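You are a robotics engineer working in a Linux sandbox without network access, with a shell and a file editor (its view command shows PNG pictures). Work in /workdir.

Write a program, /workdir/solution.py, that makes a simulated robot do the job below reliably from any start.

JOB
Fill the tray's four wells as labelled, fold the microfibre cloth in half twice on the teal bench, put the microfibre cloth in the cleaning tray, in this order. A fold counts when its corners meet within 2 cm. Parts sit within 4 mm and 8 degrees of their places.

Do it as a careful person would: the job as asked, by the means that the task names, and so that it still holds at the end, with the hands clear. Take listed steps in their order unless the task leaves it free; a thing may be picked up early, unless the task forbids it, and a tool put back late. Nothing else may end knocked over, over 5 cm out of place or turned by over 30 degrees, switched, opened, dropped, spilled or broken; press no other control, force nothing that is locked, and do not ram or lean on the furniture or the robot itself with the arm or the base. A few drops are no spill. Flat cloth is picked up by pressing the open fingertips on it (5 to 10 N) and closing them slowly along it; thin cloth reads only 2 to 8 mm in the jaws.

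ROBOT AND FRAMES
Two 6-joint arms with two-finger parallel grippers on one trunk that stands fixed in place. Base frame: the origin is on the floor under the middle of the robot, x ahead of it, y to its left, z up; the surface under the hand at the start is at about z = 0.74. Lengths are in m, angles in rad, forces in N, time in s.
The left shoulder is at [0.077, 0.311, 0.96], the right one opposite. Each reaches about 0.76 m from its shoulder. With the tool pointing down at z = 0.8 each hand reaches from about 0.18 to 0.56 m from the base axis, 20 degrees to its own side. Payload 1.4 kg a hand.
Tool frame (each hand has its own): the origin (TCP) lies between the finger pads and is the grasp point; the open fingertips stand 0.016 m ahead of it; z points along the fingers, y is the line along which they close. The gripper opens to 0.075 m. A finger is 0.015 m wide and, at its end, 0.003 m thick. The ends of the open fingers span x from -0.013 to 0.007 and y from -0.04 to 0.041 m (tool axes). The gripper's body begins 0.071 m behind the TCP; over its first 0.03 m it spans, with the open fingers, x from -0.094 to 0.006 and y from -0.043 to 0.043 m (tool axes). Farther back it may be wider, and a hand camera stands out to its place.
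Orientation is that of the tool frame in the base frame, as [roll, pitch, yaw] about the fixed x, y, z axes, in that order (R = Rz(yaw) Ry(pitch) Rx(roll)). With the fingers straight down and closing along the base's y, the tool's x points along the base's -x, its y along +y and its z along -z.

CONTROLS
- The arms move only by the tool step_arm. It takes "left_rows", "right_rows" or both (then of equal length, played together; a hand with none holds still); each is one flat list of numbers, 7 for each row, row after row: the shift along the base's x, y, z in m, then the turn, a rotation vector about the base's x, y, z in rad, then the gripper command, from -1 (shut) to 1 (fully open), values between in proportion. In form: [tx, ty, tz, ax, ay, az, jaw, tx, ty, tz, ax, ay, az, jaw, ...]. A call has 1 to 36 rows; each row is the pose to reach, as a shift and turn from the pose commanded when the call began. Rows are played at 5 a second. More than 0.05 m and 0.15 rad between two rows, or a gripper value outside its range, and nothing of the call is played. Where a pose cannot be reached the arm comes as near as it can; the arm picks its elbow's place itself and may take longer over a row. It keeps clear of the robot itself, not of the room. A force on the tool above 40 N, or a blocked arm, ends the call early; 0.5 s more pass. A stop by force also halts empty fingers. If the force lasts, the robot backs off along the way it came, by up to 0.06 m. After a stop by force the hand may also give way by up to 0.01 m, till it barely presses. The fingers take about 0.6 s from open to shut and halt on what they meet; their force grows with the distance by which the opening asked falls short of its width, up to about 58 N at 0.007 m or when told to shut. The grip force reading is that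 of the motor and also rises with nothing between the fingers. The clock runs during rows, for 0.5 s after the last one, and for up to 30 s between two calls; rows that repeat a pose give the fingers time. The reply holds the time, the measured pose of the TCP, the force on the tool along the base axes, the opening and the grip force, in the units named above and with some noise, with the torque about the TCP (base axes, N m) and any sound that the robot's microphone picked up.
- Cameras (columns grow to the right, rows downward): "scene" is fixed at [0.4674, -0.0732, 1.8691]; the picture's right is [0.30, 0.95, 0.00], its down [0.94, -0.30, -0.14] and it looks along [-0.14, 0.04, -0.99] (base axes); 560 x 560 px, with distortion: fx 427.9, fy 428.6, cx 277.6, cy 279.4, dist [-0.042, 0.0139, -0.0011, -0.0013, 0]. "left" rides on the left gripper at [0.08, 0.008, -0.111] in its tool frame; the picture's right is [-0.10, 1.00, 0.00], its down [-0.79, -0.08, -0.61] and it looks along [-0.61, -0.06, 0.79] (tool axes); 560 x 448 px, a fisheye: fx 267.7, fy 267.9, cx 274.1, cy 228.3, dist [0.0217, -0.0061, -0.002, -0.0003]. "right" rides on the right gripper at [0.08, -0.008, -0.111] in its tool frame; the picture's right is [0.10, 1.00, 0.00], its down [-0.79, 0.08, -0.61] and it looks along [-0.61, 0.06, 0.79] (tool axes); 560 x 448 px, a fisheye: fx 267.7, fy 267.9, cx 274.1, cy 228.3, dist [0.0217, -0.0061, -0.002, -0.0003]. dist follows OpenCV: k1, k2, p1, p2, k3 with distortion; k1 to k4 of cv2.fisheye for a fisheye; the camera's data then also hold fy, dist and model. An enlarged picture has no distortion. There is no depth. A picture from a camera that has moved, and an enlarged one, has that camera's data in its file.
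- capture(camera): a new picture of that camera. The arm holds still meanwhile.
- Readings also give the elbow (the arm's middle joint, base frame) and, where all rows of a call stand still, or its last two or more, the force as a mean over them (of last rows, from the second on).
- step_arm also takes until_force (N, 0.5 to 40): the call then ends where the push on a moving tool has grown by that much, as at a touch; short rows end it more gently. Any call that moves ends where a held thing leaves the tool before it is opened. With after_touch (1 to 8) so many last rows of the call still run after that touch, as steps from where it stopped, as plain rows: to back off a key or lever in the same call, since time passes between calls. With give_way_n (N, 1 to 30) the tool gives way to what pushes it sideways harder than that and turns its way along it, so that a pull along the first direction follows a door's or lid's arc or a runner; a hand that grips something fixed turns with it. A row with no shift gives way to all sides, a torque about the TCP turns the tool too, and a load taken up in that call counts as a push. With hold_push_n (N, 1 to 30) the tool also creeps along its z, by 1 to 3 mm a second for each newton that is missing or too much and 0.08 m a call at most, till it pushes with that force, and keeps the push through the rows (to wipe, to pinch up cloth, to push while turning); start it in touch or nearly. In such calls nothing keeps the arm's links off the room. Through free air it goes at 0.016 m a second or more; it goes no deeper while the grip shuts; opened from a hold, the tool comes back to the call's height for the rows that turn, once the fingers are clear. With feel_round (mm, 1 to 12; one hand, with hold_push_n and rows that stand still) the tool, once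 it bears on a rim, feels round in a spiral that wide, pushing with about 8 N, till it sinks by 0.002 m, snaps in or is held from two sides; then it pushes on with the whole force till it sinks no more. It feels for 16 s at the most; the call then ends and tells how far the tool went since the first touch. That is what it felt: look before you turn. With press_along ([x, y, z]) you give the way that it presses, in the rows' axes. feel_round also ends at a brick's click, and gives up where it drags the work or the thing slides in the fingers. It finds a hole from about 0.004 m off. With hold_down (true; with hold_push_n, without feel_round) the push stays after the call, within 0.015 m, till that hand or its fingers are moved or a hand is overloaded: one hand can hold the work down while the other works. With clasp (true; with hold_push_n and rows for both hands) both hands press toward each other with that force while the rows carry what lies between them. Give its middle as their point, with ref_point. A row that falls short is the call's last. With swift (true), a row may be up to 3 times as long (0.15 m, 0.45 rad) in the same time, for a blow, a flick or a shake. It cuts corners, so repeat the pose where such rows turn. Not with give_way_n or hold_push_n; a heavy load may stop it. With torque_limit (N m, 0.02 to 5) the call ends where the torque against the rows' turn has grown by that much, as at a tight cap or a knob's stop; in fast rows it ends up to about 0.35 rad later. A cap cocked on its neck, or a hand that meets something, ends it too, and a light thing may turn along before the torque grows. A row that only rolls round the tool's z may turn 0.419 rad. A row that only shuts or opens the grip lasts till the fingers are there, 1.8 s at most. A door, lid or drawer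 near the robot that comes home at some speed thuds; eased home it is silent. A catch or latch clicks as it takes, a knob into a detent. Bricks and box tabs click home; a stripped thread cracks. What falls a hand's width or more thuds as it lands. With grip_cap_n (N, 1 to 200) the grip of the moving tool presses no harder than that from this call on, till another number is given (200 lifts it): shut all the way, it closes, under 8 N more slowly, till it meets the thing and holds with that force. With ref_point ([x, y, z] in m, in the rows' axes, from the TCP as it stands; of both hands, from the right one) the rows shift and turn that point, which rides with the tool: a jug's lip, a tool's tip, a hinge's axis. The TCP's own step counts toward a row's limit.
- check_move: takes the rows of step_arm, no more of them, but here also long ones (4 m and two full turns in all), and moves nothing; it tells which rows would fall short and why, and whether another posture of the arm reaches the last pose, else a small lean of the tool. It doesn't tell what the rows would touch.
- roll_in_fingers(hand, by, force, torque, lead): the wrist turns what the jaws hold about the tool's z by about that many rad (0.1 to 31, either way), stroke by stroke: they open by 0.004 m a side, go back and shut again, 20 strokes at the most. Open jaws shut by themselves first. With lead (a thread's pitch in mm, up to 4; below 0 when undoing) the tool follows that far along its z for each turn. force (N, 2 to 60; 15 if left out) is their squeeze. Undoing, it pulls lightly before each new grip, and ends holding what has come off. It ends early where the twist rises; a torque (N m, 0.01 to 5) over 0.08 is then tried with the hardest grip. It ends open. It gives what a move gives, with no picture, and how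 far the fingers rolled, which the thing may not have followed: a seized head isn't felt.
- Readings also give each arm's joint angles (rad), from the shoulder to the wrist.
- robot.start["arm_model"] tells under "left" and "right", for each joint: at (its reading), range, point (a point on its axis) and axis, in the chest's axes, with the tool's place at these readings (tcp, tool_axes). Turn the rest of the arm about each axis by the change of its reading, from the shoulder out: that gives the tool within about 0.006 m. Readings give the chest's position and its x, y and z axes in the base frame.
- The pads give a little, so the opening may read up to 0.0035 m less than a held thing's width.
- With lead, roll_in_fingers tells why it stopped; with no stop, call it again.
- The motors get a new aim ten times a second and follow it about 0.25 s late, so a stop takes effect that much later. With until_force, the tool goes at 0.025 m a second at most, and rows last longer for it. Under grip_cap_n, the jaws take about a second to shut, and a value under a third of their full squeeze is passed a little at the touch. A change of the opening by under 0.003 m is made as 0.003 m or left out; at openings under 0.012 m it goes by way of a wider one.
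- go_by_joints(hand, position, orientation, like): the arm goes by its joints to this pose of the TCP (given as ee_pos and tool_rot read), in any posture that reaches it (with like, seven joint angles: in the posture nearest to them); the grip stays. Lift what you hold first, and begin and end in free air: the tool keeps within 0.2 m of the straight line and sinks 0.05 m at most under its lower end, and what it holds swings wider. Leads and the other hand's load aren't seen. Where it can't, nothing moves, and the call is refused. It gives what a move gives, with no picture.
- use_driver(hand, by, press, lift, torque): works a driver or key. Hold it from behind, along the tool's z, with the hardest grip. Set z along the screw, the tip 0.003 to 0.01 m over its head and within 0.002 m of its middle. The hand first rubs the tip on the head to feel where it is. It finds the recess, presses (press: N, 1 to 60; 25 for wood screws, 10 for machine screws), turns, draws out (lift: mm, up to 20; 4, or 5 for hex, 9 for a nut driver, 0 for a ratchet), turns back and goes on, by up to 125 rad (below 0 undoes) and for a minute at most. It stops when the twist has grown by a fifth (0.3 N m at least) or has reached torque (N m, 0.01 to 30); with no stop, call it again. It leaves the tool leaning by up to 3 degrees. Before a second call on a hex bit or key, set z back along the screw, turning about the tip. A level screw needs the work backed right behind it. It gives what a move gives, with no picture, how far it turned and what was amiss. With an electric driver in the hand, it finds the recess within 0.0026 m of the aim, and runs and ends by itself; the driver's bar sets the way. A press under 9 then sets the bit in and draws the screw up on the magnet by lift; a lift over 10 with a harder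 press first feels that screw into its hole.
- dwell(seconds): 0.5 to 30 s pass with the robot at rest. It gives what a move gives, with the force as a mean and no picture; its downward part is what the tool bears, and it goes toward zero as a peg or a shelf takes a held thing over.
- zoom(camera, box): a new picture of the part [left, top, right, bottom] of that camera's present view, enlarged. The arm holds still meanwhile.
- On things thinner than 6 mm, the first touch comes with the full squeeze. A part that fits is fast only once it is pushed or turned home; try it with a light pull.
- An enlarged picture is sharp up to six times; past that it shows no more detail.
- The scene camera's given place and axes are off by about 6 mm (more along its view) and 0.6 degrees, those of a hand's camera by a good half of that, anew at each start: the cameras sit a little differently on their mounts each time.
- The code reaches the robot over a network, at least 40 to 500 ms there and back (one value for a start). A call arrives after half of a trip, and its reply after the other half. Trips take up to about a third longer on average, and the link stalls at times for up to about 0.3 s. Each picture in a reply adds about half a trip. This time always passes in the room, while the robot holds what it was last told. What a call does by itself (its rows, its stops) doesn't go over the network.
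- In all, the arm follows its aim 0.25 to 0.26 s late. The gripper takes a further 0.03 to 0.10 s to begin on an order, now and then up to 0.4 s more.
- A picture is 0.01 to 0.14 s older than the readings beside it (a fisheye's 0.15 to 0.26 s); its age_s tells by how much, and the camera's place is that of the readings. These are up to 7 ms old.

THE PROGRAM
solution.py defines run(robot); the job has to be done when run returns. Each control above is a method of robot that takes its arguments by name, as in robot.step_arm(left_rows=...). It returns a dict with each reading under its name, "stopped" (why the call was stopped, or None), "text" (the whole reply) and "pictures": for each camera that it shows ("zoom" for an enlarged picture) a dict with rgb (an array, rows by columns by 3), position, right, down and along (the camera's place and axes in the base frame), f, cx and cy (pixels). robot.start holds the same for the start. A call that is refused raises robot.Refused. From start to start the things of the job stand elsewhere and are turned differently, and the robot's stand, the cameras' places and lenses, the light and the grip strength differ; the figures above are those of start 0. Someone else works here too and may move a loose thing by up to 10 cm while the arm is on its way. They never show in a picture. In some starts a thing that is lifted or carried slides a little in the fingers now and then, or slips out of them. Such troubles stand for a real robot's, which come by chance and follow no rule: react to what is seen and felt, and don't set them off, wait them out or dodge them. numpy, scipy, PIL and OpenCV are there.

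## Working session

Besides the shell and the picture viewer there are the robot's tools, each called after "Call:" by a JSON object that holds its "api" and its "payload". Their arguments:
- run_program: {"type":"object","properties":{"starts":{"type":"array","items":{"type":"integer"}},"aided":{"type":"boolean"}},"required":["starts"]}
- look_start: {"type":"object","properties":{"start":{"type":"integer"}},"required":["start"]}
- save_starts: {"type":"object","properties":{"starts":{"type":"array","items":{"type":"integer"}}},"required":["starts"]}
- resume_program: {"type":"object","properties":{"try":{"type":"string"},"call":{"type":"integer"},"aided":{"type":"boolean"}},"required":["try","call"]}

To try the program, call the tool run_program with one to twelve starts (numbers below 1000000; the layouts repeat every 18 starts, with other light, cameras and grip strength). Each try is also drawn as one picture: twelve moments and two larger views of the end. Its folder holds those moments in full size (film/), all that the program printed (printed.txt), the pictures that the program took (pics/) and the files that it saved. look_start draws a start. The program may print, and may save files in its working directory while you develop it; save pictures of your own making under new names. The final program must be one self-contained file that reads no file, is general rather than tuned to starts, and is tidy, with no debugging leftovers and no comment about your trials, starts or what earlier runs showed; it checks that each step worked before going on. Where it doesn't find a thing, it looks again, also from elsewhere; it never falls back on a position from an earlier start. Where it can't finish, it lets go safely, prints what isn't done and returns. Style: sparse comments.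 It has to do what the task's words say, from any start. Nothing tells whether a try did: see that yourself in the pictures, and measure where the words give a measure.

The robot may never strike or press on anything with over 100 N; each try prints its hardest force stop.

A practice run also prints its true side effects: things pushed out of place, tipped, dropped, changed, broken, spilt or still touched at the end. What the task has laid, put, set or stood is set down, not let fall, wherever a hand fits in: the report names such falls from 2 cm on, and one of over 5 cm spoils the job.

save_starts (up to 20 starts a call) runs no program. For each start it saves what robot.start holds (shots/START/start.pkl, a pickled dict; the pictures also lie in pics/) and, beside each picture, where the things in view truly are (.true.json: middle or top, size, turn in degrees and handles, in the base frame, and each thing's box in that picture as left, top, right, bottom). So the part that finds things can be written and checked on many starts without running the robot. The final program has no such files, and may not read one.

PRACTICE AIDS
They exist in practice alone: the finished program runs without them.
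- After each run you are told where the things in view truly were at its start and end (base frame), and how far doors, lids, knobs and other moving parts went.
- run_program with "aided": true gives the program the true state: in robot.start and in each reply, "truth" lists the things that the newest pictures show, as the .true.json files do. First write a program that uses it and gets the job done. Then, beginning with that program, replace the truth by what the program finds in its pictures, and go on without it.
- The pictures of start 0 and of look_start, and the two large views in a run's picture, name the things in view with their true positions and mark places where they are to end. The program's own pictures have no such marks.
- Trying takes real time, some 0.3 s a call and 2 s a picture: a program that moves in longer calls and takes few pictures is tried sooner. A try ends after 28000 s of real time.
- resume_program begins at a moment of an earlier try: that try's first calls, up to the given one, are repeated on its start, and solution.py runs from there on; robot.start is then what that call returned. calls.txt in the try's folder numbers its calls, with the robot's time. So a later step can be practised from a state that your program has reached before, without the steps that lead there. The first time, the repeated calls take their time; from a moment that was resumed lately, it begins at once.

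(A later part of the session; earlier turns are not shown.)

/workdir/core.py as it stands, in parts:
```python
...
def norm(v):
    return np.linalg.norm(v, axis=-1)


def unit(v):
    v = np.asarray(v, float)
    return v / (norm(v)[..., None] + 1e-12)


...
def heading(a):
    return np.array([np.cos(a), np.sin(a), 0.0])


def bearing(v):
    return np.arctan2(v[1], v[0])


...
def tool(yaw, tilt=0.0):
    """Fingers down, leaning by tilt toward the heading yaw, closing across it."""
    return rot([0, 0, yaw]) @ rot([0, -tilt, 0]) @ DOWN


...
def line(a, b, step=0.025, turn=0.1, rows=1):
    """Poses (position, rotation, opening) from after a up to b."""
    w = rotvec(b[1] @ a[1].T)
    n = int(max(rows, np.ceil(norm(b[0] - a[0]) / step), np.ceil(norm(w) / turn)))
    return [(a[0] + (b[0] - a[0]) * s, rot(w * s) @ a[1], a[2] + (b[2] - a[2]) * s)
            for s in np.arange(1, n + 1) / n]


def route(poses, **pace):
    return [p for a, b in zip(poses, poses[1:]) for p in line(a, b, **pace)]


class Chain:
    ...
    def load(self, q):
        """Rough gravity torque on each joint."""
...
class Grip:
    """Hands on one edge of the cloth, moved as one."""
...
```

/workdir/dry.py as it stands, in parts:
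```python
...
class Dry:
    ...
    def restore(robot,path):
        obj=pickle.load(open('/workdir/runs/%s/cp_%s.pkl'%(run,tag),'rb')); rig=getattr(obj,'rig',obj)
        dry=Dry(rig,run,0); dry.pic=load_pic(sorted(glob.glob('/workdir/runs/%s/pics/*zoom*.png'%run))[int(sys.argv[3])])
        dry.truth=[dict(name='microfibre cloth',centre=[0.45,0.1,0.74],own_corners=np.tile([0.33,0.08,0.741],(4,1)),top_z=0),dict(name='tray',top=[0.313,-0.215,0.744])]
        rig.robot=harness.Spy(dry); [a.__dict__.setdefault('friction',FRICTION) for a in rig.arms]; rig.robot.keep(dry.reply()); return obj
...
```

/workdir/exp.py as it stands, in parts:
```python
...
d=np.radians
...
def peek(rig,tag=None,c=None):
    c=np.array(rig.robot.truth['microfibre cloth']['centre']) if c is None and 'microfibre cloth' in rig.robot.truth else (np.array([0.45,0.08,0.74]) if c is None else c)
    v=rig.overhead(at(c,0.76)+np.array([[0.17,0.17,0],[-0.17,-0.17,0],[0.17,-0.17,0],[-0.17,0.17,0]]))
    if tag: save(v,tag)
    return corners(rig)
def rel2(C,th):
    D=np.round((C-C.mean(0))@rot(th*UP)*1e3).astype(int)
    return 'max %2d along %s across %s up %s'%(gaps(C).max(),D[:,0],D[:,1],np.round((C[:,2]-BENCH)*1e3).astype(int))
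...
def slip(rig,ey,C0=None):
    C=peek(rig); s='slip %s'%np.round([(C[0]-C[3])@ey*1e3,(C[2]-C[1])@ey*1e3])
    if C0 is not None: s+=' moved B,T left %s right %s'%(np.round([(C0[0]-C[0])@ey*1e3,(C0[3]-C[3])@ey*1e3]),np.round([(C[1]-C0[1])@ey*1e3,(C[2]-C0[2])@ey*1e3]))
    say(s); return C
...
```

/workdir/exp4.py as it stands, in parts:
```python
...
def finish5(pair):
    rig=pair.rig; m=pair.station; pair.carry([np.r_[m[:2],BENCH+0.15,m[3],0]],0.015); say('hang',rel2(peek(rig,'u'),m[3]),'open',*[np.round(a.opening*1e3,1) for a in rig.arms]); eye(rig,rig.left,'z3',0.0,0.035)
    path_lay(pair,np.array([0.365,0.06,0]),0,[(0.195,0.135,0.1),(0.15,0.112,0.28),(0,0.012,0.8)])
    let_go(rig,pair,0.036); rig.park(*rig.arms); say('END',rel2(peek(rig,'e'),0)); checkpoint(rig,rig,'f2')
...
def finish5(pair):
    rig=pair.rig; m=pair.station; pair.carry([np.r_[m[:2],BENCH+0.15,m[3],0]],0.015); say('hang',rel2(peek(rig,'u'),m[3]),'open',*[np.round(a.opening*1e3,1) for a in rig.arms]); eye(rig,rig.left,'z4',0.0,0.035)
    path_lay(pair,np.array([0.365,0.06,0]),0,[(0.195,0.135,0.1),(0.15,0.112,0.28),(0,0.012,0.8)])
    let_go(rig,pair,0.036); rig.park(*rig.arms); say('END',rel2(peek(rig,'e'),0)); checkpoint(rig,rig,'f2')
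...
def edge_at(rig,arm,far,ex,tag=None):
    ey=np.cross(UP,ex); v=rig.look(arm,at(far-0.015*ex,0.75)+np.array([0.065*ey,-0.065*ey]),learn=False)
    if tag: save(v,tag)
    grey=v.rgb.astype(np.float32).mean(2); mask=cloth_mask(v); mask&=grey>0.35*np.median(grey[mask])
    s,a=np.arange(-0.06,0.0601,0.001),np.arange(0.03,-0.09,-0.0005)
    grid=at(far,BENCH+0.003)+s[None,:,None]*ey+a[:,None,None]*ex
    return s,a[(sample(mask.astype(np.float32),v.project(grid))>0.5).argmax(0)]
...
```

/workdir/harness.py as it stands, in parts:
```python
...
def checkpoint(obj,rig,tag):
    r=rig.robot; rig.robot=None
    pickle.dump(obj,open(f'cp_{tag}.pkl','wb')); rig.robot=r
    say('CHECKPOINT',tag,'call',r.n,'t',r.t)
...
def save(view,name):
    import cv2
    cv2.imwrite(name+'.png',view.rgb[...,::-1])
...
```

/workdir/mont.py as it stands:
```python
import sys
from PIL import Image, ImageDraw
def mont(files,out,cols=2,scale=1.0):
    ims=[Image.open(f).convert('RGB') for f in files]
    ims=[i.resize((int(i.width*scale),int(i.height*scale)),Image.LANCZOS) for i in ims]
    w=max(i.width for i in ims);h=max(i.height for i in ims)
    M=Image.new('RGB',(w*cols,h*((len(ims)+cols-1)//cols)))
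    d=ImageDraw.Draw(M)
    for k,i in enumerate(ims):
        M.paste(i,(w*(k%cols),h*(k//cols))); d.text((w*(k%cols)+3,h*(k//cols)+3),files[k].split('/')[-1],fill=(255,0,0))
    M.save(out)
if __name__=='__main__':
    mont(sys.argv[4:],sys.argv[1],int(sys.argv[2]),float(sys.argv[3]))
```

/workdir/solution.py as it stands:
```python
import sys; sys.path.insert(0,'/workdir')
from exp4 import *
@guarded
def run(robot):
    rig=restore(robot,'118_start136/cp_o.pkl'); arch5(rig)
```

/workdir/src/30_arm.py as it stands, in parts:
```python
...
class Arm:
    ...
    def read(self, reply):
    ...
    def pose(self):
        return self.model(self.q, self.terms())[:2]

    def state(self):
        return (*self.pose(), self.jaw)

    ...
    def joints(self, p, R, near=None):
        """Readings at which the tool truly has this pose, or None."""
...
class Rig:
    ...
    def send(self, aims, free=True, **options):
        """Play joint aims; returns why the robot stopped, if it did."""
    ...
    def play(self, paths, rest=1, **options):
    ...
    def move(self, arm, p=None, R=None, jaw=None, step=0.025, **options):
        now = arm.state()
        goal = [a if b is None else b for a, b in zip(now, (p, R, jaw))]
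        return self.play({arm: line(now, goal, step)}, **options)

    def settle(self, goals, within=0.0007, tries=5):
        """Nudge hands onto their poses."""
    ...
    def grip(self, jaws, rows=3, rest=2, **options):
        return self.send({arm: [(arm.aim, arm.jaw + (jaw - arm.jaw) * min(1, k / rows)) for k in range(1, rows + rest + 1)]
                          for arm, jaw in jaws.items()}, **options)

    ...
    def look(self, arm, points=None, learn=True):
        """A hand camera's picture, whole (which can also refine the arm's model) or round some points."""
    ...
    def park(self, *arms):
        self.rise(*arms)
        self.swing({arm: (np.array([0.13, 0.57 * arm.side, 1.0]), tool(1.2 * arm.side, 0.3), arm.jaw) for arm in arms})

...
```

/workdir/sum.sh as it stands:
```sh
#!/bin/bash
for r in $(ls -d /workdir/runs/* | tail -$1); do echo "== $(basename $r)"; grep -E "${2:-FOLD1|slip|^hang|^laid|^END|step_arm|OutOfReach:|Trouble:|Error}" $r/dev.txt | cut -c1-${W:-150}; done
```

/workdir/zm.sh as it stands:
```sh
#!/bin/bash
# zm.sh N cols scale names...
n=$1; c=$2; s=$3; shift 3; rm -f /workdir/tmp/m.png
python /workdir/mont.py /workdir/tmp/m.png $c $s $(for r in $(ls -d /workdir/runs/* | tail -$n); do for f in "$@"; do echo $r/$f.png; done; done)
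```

View /workdir/tmp/m.png

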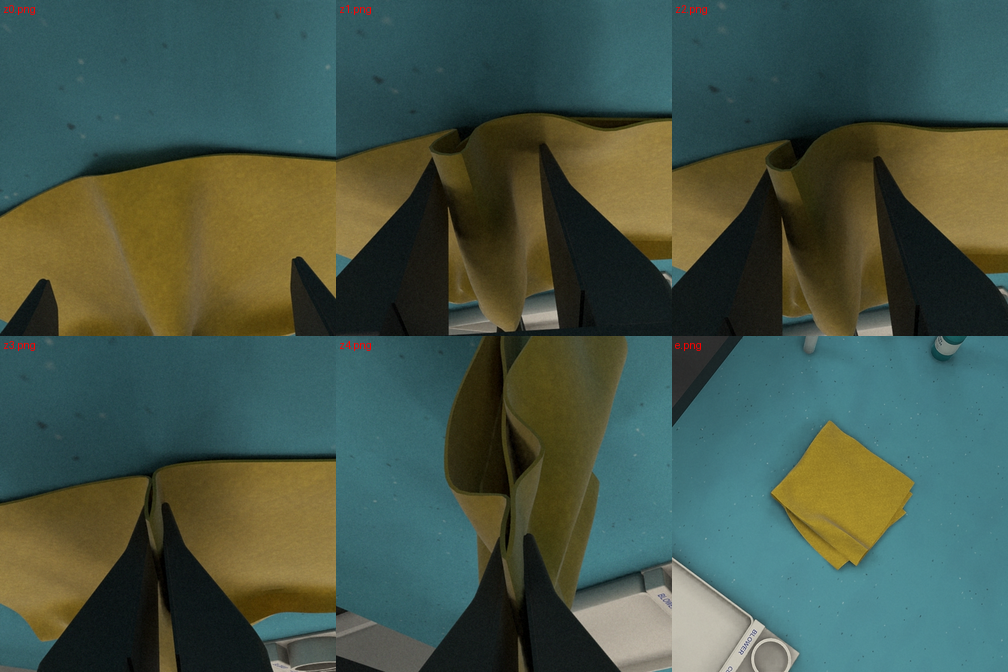

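```bash
cd /workdir; cat > tmp/r1.py <<'E'
import sys; sys.path.insert(0,'/workdir')
from exp4 import *
rig=pickle.load(open('runs/118_start136/cp_o.pkl','rb')); L,Rr=rig.arms
print(rig.strip)
def flat(head,lean,spin=0,s=1):
    z=np.sin(lean)*heading(head)-np.cos(lean)*UP; x=-s*heading(head+np.pi/2); R=np.array([x,np.cross(z,x),z]).T
    return R@rot([0,0,spin])
for N in ((0.40,0.10),(0.45,0.12),(0.5,0.16),(0.55,0.16),(0.45,0.2),(0.38,0.2)):
    out=[]
    for head in range(-140,-40,10):
        R=flat(d(head),d(60)); ok=''
        for z in (0.75,0.88):
            q=L.joints(np.array([*N,z]),R,np.array([0.3,0.8,1.2,1.0,1.0,0]))
            ok+='.' if q is None else 'x'
        out.append('%d:%s'%(head,ok))
    print(N,*out)
print(L.joints(np.array([0.45,0.12,0.75]),flat(d(-90),d(60)),np.array([0.3,0.8,1.2,1.0,1.0,0])))
E
python tmp/r1.py; sed -n '/^def leaned/,/^def fold_edge/p' exp2.py | head -30
```

```text
(array([0.493, 0.135, 0.741]), array([ 0.4809,  0.8768, -0.    ]), array([-0.8768,  0.4809,  0.    ]), np.float64(0.1422768987865174))
(0.4, 0.1) -140:.. -130:.. -120:xx -110:xx -100:xx -90:xx -80:xx -70:xx -60:xx -50:xx
(0.45, 0.12) -140:.. -130:.. -120:.. -110:xx -100:xx -90:xx -80:xx -70:xx -60:xx -50:xx
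(0.5, 0.16) -140:.. -130:.. -120:.. -110:.. -100:x. -90:xx -80:xx -70:xx -60:xx -50:xx
(0.55, 0.16) -140:.. -130:.. -120:.. -110:.. -100:.. -90:xx -80:xx -70:xx -60:xx -50:xx
(0.45, 0.2) -140:.. -130:.. -120:.. -110:x. -100:xx -90:xx -80:xx -70:xx -60:xx -50:xx
(0.38, 0.2) -140:.. -130:.. -120:x. -110:xx -100:xx -90:xx -80:xx -70:xx -60:xx -50:xx
[0.0674 1.0337 1.6113 0.3225 0.4897 0.1666]
def leaned(arm,path):
    def lean(pose,a):
        p,R,jaw=pose; T=rot(a*np.cross(unit(at(p-arm.shoulder,0)),UP)); tip=R@[0.002,0,0.013]
        return p+tip-T@tip,T@R,jaw
    def fits(pose): return arm.joints(pose[0]+0.004*unit(pose[0]-arm.shoulder),pose[1]) is not None and arm.joints(*pose[:2]) is not None
    need=np.array([next((a for k in range(20) for a in (0.05*k,-0.05*k) if fits(lean(pose,a))),0.0) for pose in path])
    fade=0.05*np.abs(np.arange(len(path))[:,None]-np.arange(len(path)))
    need=np.maximum(need-fade,0).max(1)+np.minimum(need+fade,0).min(1)
    say('   lean max %.2f min %.2f end %.2f'%(need.max(),need.min(),need[-1]))
    return [lean(pose,a) for pose,a in zip(path,need)]
def kpath(a,keys,step):
    p,R=a.pose(); y,t=yaw_tilt(R); rows=[np.r_[p+R@[0.002,0,0.013],y,t]]
    for k in keys:
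        ch=np.array(k,float)-rows[-1]; n=int(max(norm(ch[:3])/step,np.abs(ch[3:]).max()/0.09))+1
        rows+=list(rows[-1]+ch*np.arange(1,n+1)[:,None]/n)
    return [tipto(a,r[:3],r[3],r[4]) for r in rows[1:]]
def shift_in(rig,a,K,yaw,floor=BENCH,tilts=(25,20,0),tag='r',keys=((0.225,0.215),(0.165,0.18),(0,0.006)),over=0.0):
    p,R=a.pose(); y0=yaw_tilt(R)[0]; h0=heading(y0); h=heading(yaw); K=at(K,floor)
    S=lambda s,z,t: (*(K+s*h+z*UP),yaw,d(t))
    up=kpath(a,[(*(p+0.03*h0+0.06*UP),y0,0),(*at(p+0.13*h0,BENCH+0.245+over),y0,0),S(keys[0][0],0.25+over,tilts[0])],0.02)
    rig.play({a:leaned(a,up)},rest=3); say('hang',rel3(peek(rig,tag+'u'),-h))
    rig.play({a:leaned(a,kpath(a,[S(*k,t) for k,t in zip(keys,tilts)],0.012))}); say('laid',rel3(peek(rig,tag+'l'),-h))
    rig.grip({a:0.04},5,1); P=a.pose()[0]; rig.move(a,P+0.05*UP); eye(rig,a,tag+'t',0.05); rig.park(a); C=peek(rig,tag+'e'); say('END',rel3(C,-h),'K off',np.round((C.mean(0)-K)@rot(bearing(-h)*UP)*1e3)[:2])
def straddle(rig,a,toward,D,tag):
    K,u,wd=packet(rig,d(toward),tag=tag+'b'); say('D',D,'dir %.0f'%np.degrees(bearing(u)),'before',rel3(corners(rig),u),'width %.0f'%(wd*1e3))
    yaw=bearing(-u); spot=at(K-D*u,BENCH)
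    for k in range(8):
        R=tool(yaw+a.side*0.04*k)
        if all(a.joints(spot+z*UP,R) is not None and abs(a.joints(spot+z*UP,R)[5])<2.0 for z in (0.015,0.08)): break
    rig.swing({a:(at(spot,0.82),R,0.074)})
```

```bash
cd /workdir; cat >> exp4.py <<'E'
def flat(head,lean):
    z=np.sin(lean)*heading(head)-np.cos(lean)*UP; x=-heading(head+np.pi/2); return np.array([x,np.cross(z,x),z]).T
NEAR=np.array([0.3,0.8,1.2,1.0,1.0,0])
def blade(p,R,w): return p-R@[0.008,w/2,0.017],R,w
def swing_to(rig,a,pose,near):
    q=a.joints(*pose[:2],near); q=q+a.droop+np.sign(q-a.q)*a.friction; n=int(np.abs(q-a.aim).max()/0.085)+3
    rig.send({a:[(a.aim+(q-a.aim)*min(1,k/n),pose[2]) for k in range(1,n+3)]})
def clamp(rig,h=0.08,depth=0.016,side=0.005,lean=60,w=0.05,rise=0.012,go=True):
    L,Rr=rig.arms; far,ex,ey,width=rig.strip; ah=bearing(ex)-np.pi/2; C0=rig.C0; P,R=Rr.pose(); say('PARAM',h,depth,side)
    rig.play({Rr:line(Rr.state(),(P+h*UP,R,0.0),0.01)}); C=slip(rig,ey,C0); say('across',np.round((C-C0)@ex*1e3))
    s,a=edge_at(rig,L,far,ex,'z0'); s0=0
    for _ in range(3):
        a0=np.interp([s0-0.03,s0,s0+0.03],s,a); p=far+s0*ey+a0.mean()*ex; s0+=(norm((C[3]-p)[:2])-norm((C[2]-p)[:2]))/2
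    say('s0 %.1f'%(s0*1e3),a0*1e3); E=at(far+(s0-side)*ey+a0[1]*ex,BENCH+0.0055)
    head=bearing(-ex)
    while any(L.joints(*blade(E+z*UP+o*ex,flat(head,d(lean)),w)[:2],NEAR) is None for z in (0,0.1) for o in (0.04,-0.02)): head+=0.03
    RL=flat(head,d(lean)); f=heading(head); say('head %.0f'%np.degrees(head))
    Z=lambda t: save(rig.look(L,E+0.012*UP+np.array([0.04*ey,-0.04*ey,0.03*UP]),learn=False),'z'+t)
    swing_to(rig,L,blade(E-0.035*f+0.07*UP,RL,w),NEAR); rig.move(L,*blade(E-0.025*f+0.004*UP,RL,w),step=0.015)
    rig.settle({L:blade(E-0.015*f,RL,w)},0.001,3); Z('1')
    rig.move(L,*blade(E+depth*f,RL,w),step=0.006); say('in',np.round((L.pose()[0]-blade(E+depth*f,RL,w)[0])*1e3,1),L.force); Z('2')
    for _ in range(3):
        w0=L.opening
        if not rig.play({L:[blade(E+depth*f+rise*min(1,k/4)*UP,RL,w0*max(0,1-k/7)) for k in range(1,10)]},free=False): break
    say('open',*[np.round(a.opening*1e3,1) for a in rig.arms]); slip(rig,ey,C0); Z('3')
    rig.span=width-0.02-depth*(f@-ex); checkpoint(rig,rig,'g2')
    if go: lay2(rig,ah,side)
def lay2(rig,ah,side=0.005,end=(0.365,0.06),fin=0.033,th=0.0,lroll=0.3,keys=((0.195,0.135,0.1,0),(0.15,0.112,0.28,0.35),(0,0.012,0.8,1.45)),slack=0.003):
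    L,Rr=rig.arms; (PL,RL),(PR,RR)=L.pose(),Rr.pose(); back=rot(-ah*UP); RL0,RR0=back@RL,back@RR; tR=back@toe(RR)
    def poses(m,hd,r,psi):
        T=rot(hd*UP); u=heading(hd); v=heading(hd+np.pi/2); Q=T@rot([0,-r,0])
        apex=m+(rig.span-slack)/2*v-fin*(np.sin(psi)*u-np.cos(psi)*UP)+side*u
        return {Rr:(m-(rig.span-slack)/2*v-Q@tR,Q@RR0,0.0),L:blade(apex,T@rot([0,-lroll*r,0])@RL0,0.0)}
    def go(rows):
        rig.play({a:[poses(k[:3],*k[3:])[a] for k in rows] for a in rig.arms})
    def through(ks,step):
        rows=[ks[0]]
        for k in ks[1:]:
            ch=k-rows[-1]; n=int(max(norm(ch[:3])/step,np.abs(ch[3:5]).max()/0.07))+1; rows+=list(rows[-1]+ch*np.arange(1,n+1)[:,None]/n)
        go(rows[1:]); return ks[-1]
    tip=PR+toe(RR); k=np.r_[tip+(rig.span-slack)/2*heading(ah+np.pi/2)-0.012*heading(ah+np.pi/2),ah,0,0]; G=poses(k[:3],*k[3:])
    rig.play({a:line(a.state(),G[a],0.01,rows=10) for a in rig.arms}); say('level',rel2(peek(rig,'v'),ah))
    k=through([k,np.r_[k[:2],BENCH+0.15,ah,0,0]],0.015); say('hang',rel2(peek(rig,'u'),ah),'open',*[np.round(a.opening*1e3,1) for a in rig.arms])
    p=L.pose()[0]; save(rig.look(L,learn=False),'z4')
    S=lambda s,h,r,psi: np.r_[at(end,BENCH+h)+s*heading(th),th,r,psi]
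    k=through([k,S(keys[0][0],0.155,0.1,0)],0.02); k=through([k]+[S(*x) for x in keys],0.012); say('laid',rel2(peek(rig,'l'),th)); checkpoint(rig,rig,'l')
    PL,RL=L.pose(); tip=PL+RL@[0.008,0,0.017]; PR,RR=Rr.pose(); u=heading(th); w=0.036; up=w/2*abs(RR[2,1])*UP
    rig.play({L:line(L.state(),blade(tip,RL,0.016),rows=4),Rr:line(Rr.state(),(PR+up,RR,w),rows=4)},rest=2)
    out=unit(at(-RL[:,2],0))
    rig.play({L:route([L.state(),blade(tip+0.035*out,RL,0.016),blade(tip+0.05*out+0.08*UP,RL,0.016)],step=0.012),
              Rr:route([Rr.state(),(PR+up-0.03*RR[:,2]-0.02*u,RR,w),(PR+up-0.03*RR[:,2]-0.03*u+0.08*UP,RR,w)],step=0.012)})
    rig.park(*rig.arms); say('END',rel2(peek(rig,'e'),th)); checkpoint(rig,rig,'f2')
E
sed -i "s/arch5(rig)/clamp(rig)/" solution.py
```

```text
(no output)
```

Call:
{"api": "resume_program", "payload": {"try": "118_start136", "call": 81, "aided": true}}

```text
start 136: the program ran to its end; ended at 188 s after 19 calls; force stops 0; side effects: ct cloth is still touched; picture: runs/120_start136/film.png
truly, at the start (base frame, m): air blower middle [0.205, 0.399, 0.792], turned -126.0 degrees; screen cleaner middle [0.426, 0.351, 0.794], turned -79.0 degrees; dust brush middle [0.328, 0.337, 0.781], turned 8.0 degrees; swab tube middle [0.248, 0.232, 0.779], turned -112.0 degrees; microfibre cloth middle [0.441, 0.057, 0.742], its own corners [[0.249, 0.17, 0.741], [0.324, -0.133, 0.741], [0.633, -0.053, 0.741], [0.557, 0.242, 0.741]], 99% lying open; teal bench top [0.498, -0.275, 0.74], turned -90.0 degrees; tray top [0.313, -0.265, 0.744], turned -90.0 degrees; cleaning tray middle [0.35, -0.265, 0.754], turned -90.0 degrees
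truly, at the end (base frame, m): air blower middle [0.205, 0.399, 0.792], turned -126.0 degrees; screen cleaner middle [0.426, 0.351, 0.794], turned -79.0 degrees; dust brush middle [0.328, 0.337, 0.781], turned 8.0 degrees; swab tube middle [0.248, 0.232, 0.779], turned -112.0 degrees; microfibre cloth middle [0.456, 0.076, 0.864], its own corners [[0.47, 0.132, 0.782], [0.549, 0.123, 0.823], [0.561, 0.124, 0.833], [0.471, 0.153, 0.793]], 14% lying open; teal bench top [0.498, -0.275, 0.74], turned -90.0 degrees; tray top [0.313, -0.265, 0.744], turned -90.0 degrees; cleaning tray middle [0.35, -0.265, 0.754], turned -90.0 degrees
```

```bash
cd /workdir; W=170 ./sum.sh 1 "."; ./zm.sh 1 3 0.6 z0 z1 z2 z3 z4 e
```

```text
== 120_start136
PARAM 0.08 0.016 0.005
slip [-2.  2.] moved B,T left [15. 14.] right [23. 23.]
across [-75. -46. -48. -75.]
s0 9.7 [-22.3521 -27.     -31.6479]
head -100
in [ 2.8  6.1 -4.1] [ 5.3  2.4 -0.6]
open 2.7 3.9
slip [-2. -0.] moved B,T left [33. 32.] right [24. 21.]
CHECKPOINT g2 call 14 t 182.0
level max 192 along [-93  89  91 -87] across [-28  15  23  -9] up [ 1  6 13  1]
hang max 104 along [-35  30  48 -43] across [-21  10  15  -3] up [42 82 93 53] open 2.7 3.9
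; say('laid',rel2(peek(rig,'l'),th)); checkpoint(rig,rig,'l')
  File "/workdir/exp4.py", line 149, in through
    go(rows[1:]); return ks[-1]
    ~~^^^^^^^^^^
  File "/workdir/exp4.py", line 144, in go
    rig.play({a:[poses(k[:3],*k[3:])[a] for k in rows] for a in rig.arms})
    ~~~~~~~~^^^^^^^^^^^^^^^^^^^^^^^^^^^^^^^^^^^^^^^^^^^^^^^^^^^^^^^^^^^^^^
  File "/workdir/core.py", line 579, in play
    aims[arm] = arm.aims(path[:-1] + ease if far else path)
                ~~~~~~~~^^^^^^^^^^^^^^^^^^^^^^^^^^^^^^^^^^^
  File "/workdir/core.py", line 440, in aims
    raise OutOfReach(f'the {self.name} hand cannot reach {np.round(p, 2)}')
core.OutOfReach: the right hand cannot reach [0.55 0.01 0.91]
Traceback (most recent call last):
  File "/workdir/mont.py", line 13, in <module>
    mont(sys.argv[4:],sys.argv[1],int(sys.argv[2]),float(sys.argv[3]))
    ~~~~^^^^^^^^^^^^^^^^^^^^^^^^^^^^^^^^^^^^^^^^^^^^^^^^^^^^^^^^^^^^^^
  File "/workdir/mont.py", line 4, in mont
    ims=[Image.open(f).convert('RGB') for f in files]
         ~~~~~~~~~~^^^
    fp = builtins.open(filename, "rb")
FileNotFoundError: [Errno 2] No such file or directory: '/workdir/runs/120_start136/e.png'
```

View /workdir/tmp/m.png

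```text
The path /workdir/tmp/m.png does not exist. Please provide a valid path.
```

```bash
cd /workdir; ./zm.sh 1 3 0.6 z0 z1 z2 z3 z4 u
```

```text
(no output)
```

View /workdir/tmp/m.png

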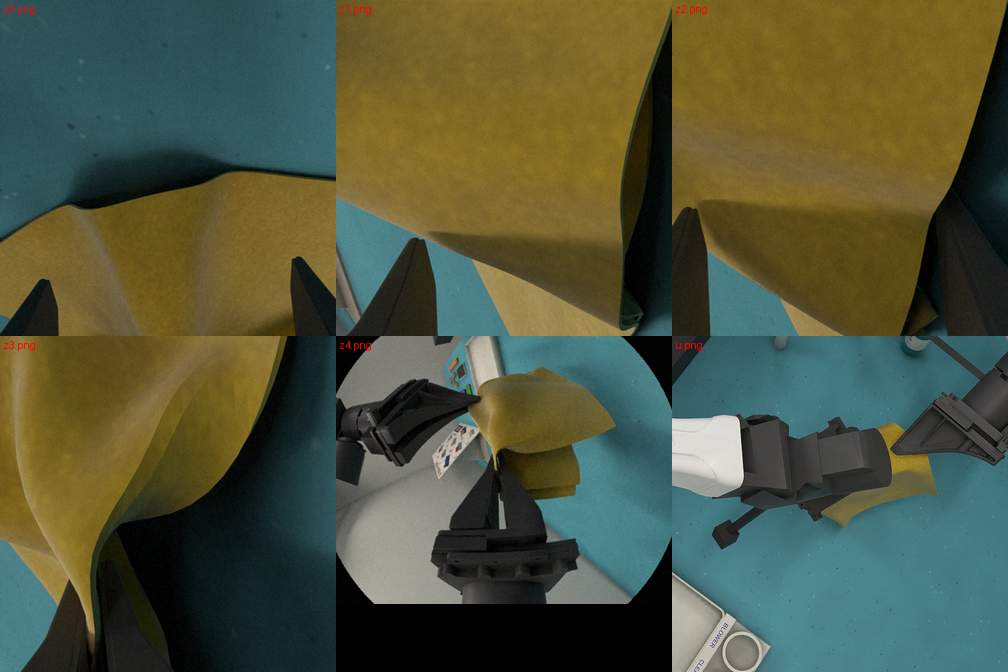

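```bash
cd /workdir; python - <<'E'
s=open('exp4.py').read()
s=s.replace("""        go(rows[1:]); return ks[-1]""","""        rows=np.array(rows[1:])
        for k in rows:
            while k[4]<1.1 and Rr.joints(poses(k[:3],*k[3:])[Rr][0]+0.006*unit(k[:3]-Rr.shoulder),poses(k[:3],*k[3:])[Rr][1]) is None: k[4]+=0.05
        rows[:,4]=(rows[:,4]-0.07*np.abs(np.arange(len(rows))[:,None]-np.arange(len(rows)))).max(1)
        go(rows); return rows[-1]""")
open('exp4.py','w').write(s)
E
cat > solution.py <<'E'
import sys; sys.path.insert(0,'/workdir')
from exp4 import *
@guarded
def run(robot):
    rig=restore(robot,'120_start136/cp_g2.pkl'); lay2(rig,bearing(rig.strip[1])-np.pi/2,end=(0.36,0.05))
E
cat dry.py | head -40
```

```text
import sys,os,pickle,glob,json,numpy as np,importlib
sys.path.insert(0,'/workdir')
import core
from core import *
from PIL import Image
def load_pic(f):
    j=json.load(open(f[:-4]+'.json')); j['rgb']=np.array(Image.open(f).convert('RGB')); return j
class Dry:
    class Refused(Exception): pass
    def __init__(s,rig,run,call):
        s.rig=rig; s.start={}; s.t=0; s.q={a.name:a.q.copy() for a in rig.arms}; s.c={a.name:a.aim.copy() for a in rig.arms}; s.j={a.name:a.jaw for a in rig.arms}
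        s.pic=None; s.run=run
    def reply(s):
        r=dict(t=s.t,text='t: 0',stopped=None,pictures={},truth=s.truth)
        for a in s.rig.arms:
            p,R=a.chain.pose(s.q[a.name]); n=a.name
            r[n+'_ee_pos']=p; r[n+'_tool_rot']=Rotation.from_matrix(R).as_euler('xyz'); r[n+'_joint angles']=np.insert(s.q[n],2,0)
            r[n+'_opening']=max(s.j[n],0.004); r[n+'_grasp_force']=0; r[n+'_ft_force']=[0,0,0]
        return r
    def step_arm(s,**k):
        for a in s.rig.arms:
            rows=k.get(a.name+'_rows')
            if rows is None: continue
            p0,R0=a.chain.pose(s.c[a.name])
            for row in np.reshape(rows,(-1,7)):
                q,miss=a.chain.solve(p0+row[:3],rot(row[3:6])@R0,s.c[a.name]); s.c[a.name]=q; s.j[a.name]=(row[6]+1)/2*OPEN
                s.q[a.name]=np.clip(s.q[a.name],q-a.droop-FRICTION,q-a.droop+FRICTION)
                P,Q=a.model(s.q[a.name],a.terms())[:2]
                if (P+toe(Q))[2]<BENCH: s.q[a.name]=a.joints(P+UP*(BENCH-(P+toe(Q))[2]),Q,s.q[a.name]) if a.joints(P+UP*(BENCH-(P+toe(Q))[2]),Q,s.q[a.name]) is not None else s.q[a.name]
        s.t+=len(rows if rows is not None else k.get('left_rows'))/35+0.5
        return s.reply()
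    def capture(s,camera):
        r=s.reply(); r['pictures']={camera:s.pic}; return r
    def zoom(s,camera,box):
        r=s.reply(); r['pictures']={'zoom':s.pic}; return r
if __name__=='__main__':
    run,tag=sys.argv[1:3]
    os.makedirs('/workdir/tmp/dry_'+run.split('_')[1],exist_ok=True); os.chdir('/workdir/tmp/dry_'+run.split('_')[1])
    import harness,exp,exp2,exp3,solution
    def say(*a): print(*a)
```

Call:
{"api": "resume_program", "payload": {"try": "120_start136", "call": 95, "aided": true}}

```text
start 136: the program ran to its end; ended at 212 s after 13 calls; force stops 0; side effects: none; picture: runs/121_start136/film.png
truly, at the start (base frame, m): air blower middle [0.205, 0.399, 0.792], turned -126.0 degrees; screen cleaner middle [0.426, 0.351, 0.794], turned -79.0 degrees; dust brush middle [0.328, 0.337, 0.781], turned 8.0 degrees; swab tube middle [0.248, 0.232, 0.779], turned -112.0 degrees; microfibre cloth middle [0.441, 0.057, 0.742], its own corners [[0.249, 0.17, 0.741], [0.324, -0.133, 0.741], [0.633, -0.053, 0.741], [0.557, 0.242, 0.741]], 99% lying open; teal bench top [0.498, -0.275, 0.74], turned -90.0 degrees; tray top [0.313, -0.265, 0.744], turned -90.0 degrees; cleaning tray middle [0.35, -0.265, 0.754], turned -90.0 degrees
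truly, at the end (base frame, m): air blower middle [0.205, 0.399, 0.792], turned -126.0 degrees; screen cleaner middle [0.426, 0.351, 0.794], turned -79.0 degrees; dust brush middle [0.328, 0.337, 0.781], turned 8.0 degrees; swab tube middle [0.235, 0.266, 0.749], turned -159.0 degrees; microfibre cloth middle [0.396, 0.071, 0.748], its own corners [[0.462, 0.133, 0.741], [0.46, 0.162, 0.741], [0.467, 0.163, 0.742], [0.442, 0.156, 0.741]], 27% lying open; teal bench top [0.498, -0.275, 0.74], turned -90.0 degrees; tray top [0.313, -0.265, 0.744], turned -90.0 degrees; bridge bar middle [0.214, -0.665, 0.745], turned -90.0 degrees; white phone middle [0.283, -0.54, 0.745], turned -90.0 degrees; thumb nut middle [0.27, -0.665, 0.747], turned 0.0 degrees; thumb nut middle [0.328, -0.665, 0.747], turned 0.0 degrees; pressure plate middle [0.283, -0.79, 0.748], turned -90.0 degrees; green pad middle [0.423, -0.5, 0.744], turned 0.0 degrees
```

```bash
cd /workdir; W=170 ./sum.sh 1 "."; ./zm.sh 1 4 0.5 u z4 l e
```

```text
== 121_start136
level max 192 along [-93  89  91 -87] across [-28  15  23  -9] up [ 1  6 13  1]
hang max 105 along [-35  30  49 -43] across [-22  10  15  -3] up [41 81 92 52] open 2.7 3.9
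laid max 32 along [  5   1  11 -16] across [-21   8  10   3] up [1 1 2 1]
CHECKPOINT l call 8 t 197.1
END max 30 along [  4   2   9 -16] across [-21   8   9   2] up [1 1 2 1]
CHECKPOINT f2 call 13 t 212.1
```

View /workdir/tmp/m.png

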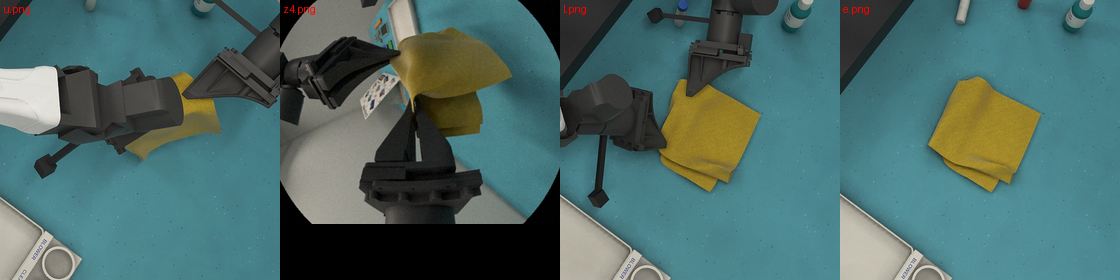

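```bash
cd /workdir; cat >> exp4.py <<'E'
def rep(rig,tag,shift=0):
    far,ex,ey,width=rig.strip; C=peek(rig); D=(C-rig.C0); say(tag,'in',np.round(D@ey*[-1,1,1,-1]*1e3),'across',np.round((D@ex+shift)*1e3),'z',np.round((C[:,2]-BENCH)*1e3)); return C
def draglift(rig,steps=((0.03,0.03),(0.05,0.06),(0.05,0.09),(0.07,0.11))):
    L,Rr=rig.arms; far,ex,ey,width=rig.strip; P,R=Rr.pose(); rep(rig,'o'); PL,RL=L.pose()
    for n,(h,b) in enumerate(steps):
        rig.play({Rr:line(Rr.state(),(P+h*UP-b*ex,R,0.0),0.01),L:line(L.state(),(PL-b*ex,RL,L.jaw),0.01)}); rep(rig,'h%.0f b%.0f'%(h*1e3,b*1e3),b)
        save(rig.look(L,at(far-(b+0.01)*ex,0.76)+np.array([0.06*ey,-0.06*ey]),learn=False),'z%d'%n); checkpoint(rig,rig,'d%d'%n)
E
cat > solution.py <<'E'
import sys; sys.path.insert(0,'/workdir')
from exp4 import *
@guarded
def run(robot):
    rig=restore(robot,'118_start136/cp_o.pkl'); draglift(rig)
E
```

```text
(no output)
```

Call:
{"api": "resume_program", "payload": {"try": "118_start136", "call": 81, "aided": true}}

```text
start 136: the program ran to its end; ended at 173 s after 13 calls; force stops 0; side effects: ct cloth is still touched; picture: runs/122_start136/film.png
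truly, at the start (base frame, m): air blower middle [0.205, 0.399, 0.792], turned -126.0 degrees; screen cleaner middle [0.426, 0.351, 0.794], turned -79.0 degrees; dust brush middle [0.328, 0.337, 0.781], turned 8.0 degrees; swab tube middle [0.248, 0.232, 0.779], turned -112.0 degrees; microfibre cloth middle [0.441, 0.057, 0.742], its own corners [[0.249, 0.17, 0.741], [0.324, -0.133, 0.741], [0.633, -0.053, 0.741], [0.557, 0.242, 0.741]], 99% lying open; teal bench top [0.498, -0.275, 0.74], turned -90.0 degrees; tray top [0.313, -0.265, 0.744], turned -90.0 degrees; cleaning tray middle [0.35, -0.265, 0.754], turned -90.0 degrees
truly, at the end (base frame, m): air blower middle [0.205, 0.399, 0.792], turned -126.0 degrees; screen cleaner middle [0.426, 0.351, 0.794], turned -79.0 degrees; dust brush middle [0.328, 0.337, 0.781], turned 8.0 degrees; swab tube middle [0.248, 0.232, 0.779], turned -112.0 degrees; microfibre cloth middle [0.393, -0.032, 0.765], its own corners [[0.304, 0.055, 0.741], [0.526, -0.019, 0.741], [0.525, -0.016, 0.742], [0.303, 0.056, 0.743]], 32% lying open; teal bench top [0.498, -0.275, 0.74], turned -90.0 degrees; tray top [0.313, -0.265, 0.744], turned -90.0 degrees; cleaning tray middle [0.35, -0.265, 0.754], turned -90.0 degrees; green pad middle [0.423, -0.5, 0.744], turned 0.0 degrees
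```

```bash
cd /workdir; W=170 ./sum.sh 1 "."; ./zm.sh 1 4 0.5 z0 z1 z2 z3
```

```text
== 122_start136
o in [5. 6. 6. 4.] across [-42. -23. -25. -42.] z [1. 1. 2. 3.]
h30 b30 in [ 1. 20. 19.  0.] across [-49. -11. -14. -50.] z [1. 1. 2. 3.]
CHECKPOINT d0 call 4 t 165.3
h50 b60 in [11. 37. 37. 10.] across [-56.  -8. -10. -56.] z [1. 1. 2. 3.]
CHECKPOINT d1 call 7 t 167.9
h50 b90 in [20. 47. 46. 19.] across [-42.   7.   4. -42.] z [1. 1. 2. 3.]
CHECKPOINT d2 call 10 t 170.1
h70 b110 in [32. 56. 56. 31.] across [-50.  -5.  -7. -51.] z [1. 1. 2. 3.]
CHECKPOINT d3 call 13 t 172.3
```

View /workdir/tmp/m.png

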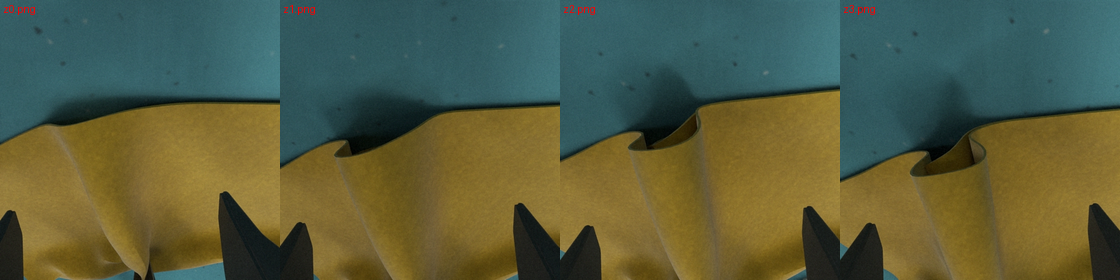

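```bash
cd /workdir; cat >> exp4.py <<'E'
def neck(rig,inset=0.012,tilt=26,hover=0.007,w=0.07,oin=0.02):
    L,Rr=rig.arms; far,ex,ey,width=rig.strip; PR,RR=Rr.pose(); O=PR+toe(RR); C=peek(rig); K2,K1=C[3],C[2]
    ey=unit(at(K2-K1,0)); ex=np.cross(ey,UP); mid=(K1+K2)/2; guess=mid+ex*((O-mid)@ex+np.sqrt((width-oin)**2-(O[2]-BENCH)**2)); say('ah %.0f'%np.degrees(bearing(-ey)),'O off %.1f'%((O-mid)@ey*1e3))
    s,a=edge_at(rig,L,guess,ex,'z0'); a0=np.interp([-0.03,0.03],s,a); say('edge',np.round(a[::10]*1e3))
    RL=tool(bearing(-ex),d(tilt)); spot=at(guess+(a0.mean()-inset)*ex,BENCH+2*LAYER+hover); goal=spot-toe(RL); rig.C0=C; rig.strip=far,ex,ey,width
    Z=lambda t: save(rig.look(L,spot+0.02*UP+np.array([0.05*ey,-0.05*ey]),learn=False),'z'+t)
    rig.move(L,goal+0.06*UP+0.015*ex,RL,w); rig.move(L,goal+0.005*UP,RL,step=0.012); rig.settle({L:(goal,RL)},0.001,3); Z('1'); rep(rig,'down')
    for _ in range(3):
        if not rig.grip({L:0},8,3,free=False): break
    say('open',*[np.round(a.opening*1e3,1) for a in rig.arms]); C=rep(rig,'shut'); Z('2'); PL=L.pose()[0]; say('lengths',np.round(norm((C-PL-toe(RL))[:,:2])*1e3))
    apart=norm(spot-O); ah=bearing(at(spot-O,0))-np.pi/2; say('apart %.0f ah %.0f'%(apart*1e3,np.degrees(ah)))
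    rig.play({L:line(L.state(),(O+unit(at(spot-O,0))*(width-inset-oin)-toe(RL),RL,0.0),0.01)})
    pair=Grip(rig,list(rig.arms),ah); checkpoint(pair,rig,'g2'); finish5(pair)
E
sed -i "s/rig=restore.*/rig=restore(robot,'122_start136\/cp_d2.pkl'); neck(rig)/" solution.py
```

```text
(no output)
```

Call:
{"api": "resume_program", "payload": {"try": "122_start136", "call": 91, "aided": true}}

```text
start 136: the program ran to its end; ended at 211 s after 23 calls; force stops 0; side effects: none; picture: runs/123_start136/film.png
truly, at the start (base frame, m): air blower middle [0.205, 0.399, 0.792], turned -126.0 degrees; screen cleaner middle [0.426, 0.351, 0.794], turned -79.0 degrees; dust brush middle [0.328, 0.337, 0.781], turned 8.0 degrees; swab tube middle [0.248, 0.232, 0.779], turned -112.0 degrees; microfibre cloth middle [0.441, 0.057, 0.742], its own corners [[0.249, 0.17, 0.741], [0.324, -0.133, 0.741], [0.633, -0.053, 0.741], [0.557, 0.242, 0.741]], 99% lying open; teal bench top [0.498, -0.275, 0.74], turned -90.0 degrees; tray top [0.313, -0.265, 0.744], turned -90.0 degrees; cleaning tray middle [0.35, -0.265, 0.754], turned -90.0 degrees
truly, at the end (base frame, m): air blower middle [0.205, 0.399, 0.792], turned -126.0 degrees; screen cleaner middle [0.426, 0.351, 0.794], turned -79.0 degrees; dust brush middle [0.328, 0.337, 0.781], turned 8.0 degrees; swab tube middle [0.248, 0.232, 0.779], turned -112.0 degrees; microfibre cloth middle [0.411, 0.061, 0.747], its own corners [[0.51, 0.094, 0.744], [0.485, 0.139, 0.742], [0.48, 0.145, 0.743], [0.462, 0.143, 0.742]], 28% lying open; teal bench top [0.498, -0.275, 0.74], turned -90.0 degrees; tray top [0.313, -0.265, 0.744], turned -90.0 degrees; bridge bar middle [0.214, -0.665,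 0.745], turned -90.0 degrees; white phone middle [0.283, -0.54, 0.745], turned -90.0 degrees; thumb nut middle [0.27, -0.665, 0.747], turned 0.0 degrees; thumb nut middle [0.328, -0.665, 0.747], turned 0.0 degrees; pressure plate middle [0.283, -0.79, 0.748], turned -90.0 degrees; green pad middle [0.423, -0.5, 0.744], turned 0.0 degrees
```

```bash
cd /workdir; W=170 ./sum.sh 1 "."; ./zm.sh 1 5 0.4 z0 z1 z2 z4 e
```

```text
== 123_start136
ah -18 O off 9.3
edge [ 1.  4.  6.  8.  6. -0. -5.  4.  5.  4.  2. -0. -2.]
down in [0. 0. 0. 0.] across [-1.  0.  0. -1.] z [1. 1. 2. 3.]
open 3.5 3.9
shut in [-0. 19. 21. 17.] across [-2.  6. 12. 14.] z [1. 1. 2. 1.]
lengths [128. 109. 106. 112.]
apart 114 ah -23
CHECKPOINT g2 call 13 t 184.4
hang max 49 along [ -1  10  11 -20] across [-21   8   8   6] up [ 3 27 33 40] open 3.5 3.9
END max 69 along [ 26   1  -4 -22] across [-36   9  15  13] up [4 2 3 2]
CHECKPOINT f2 call 23 t 210.9
```

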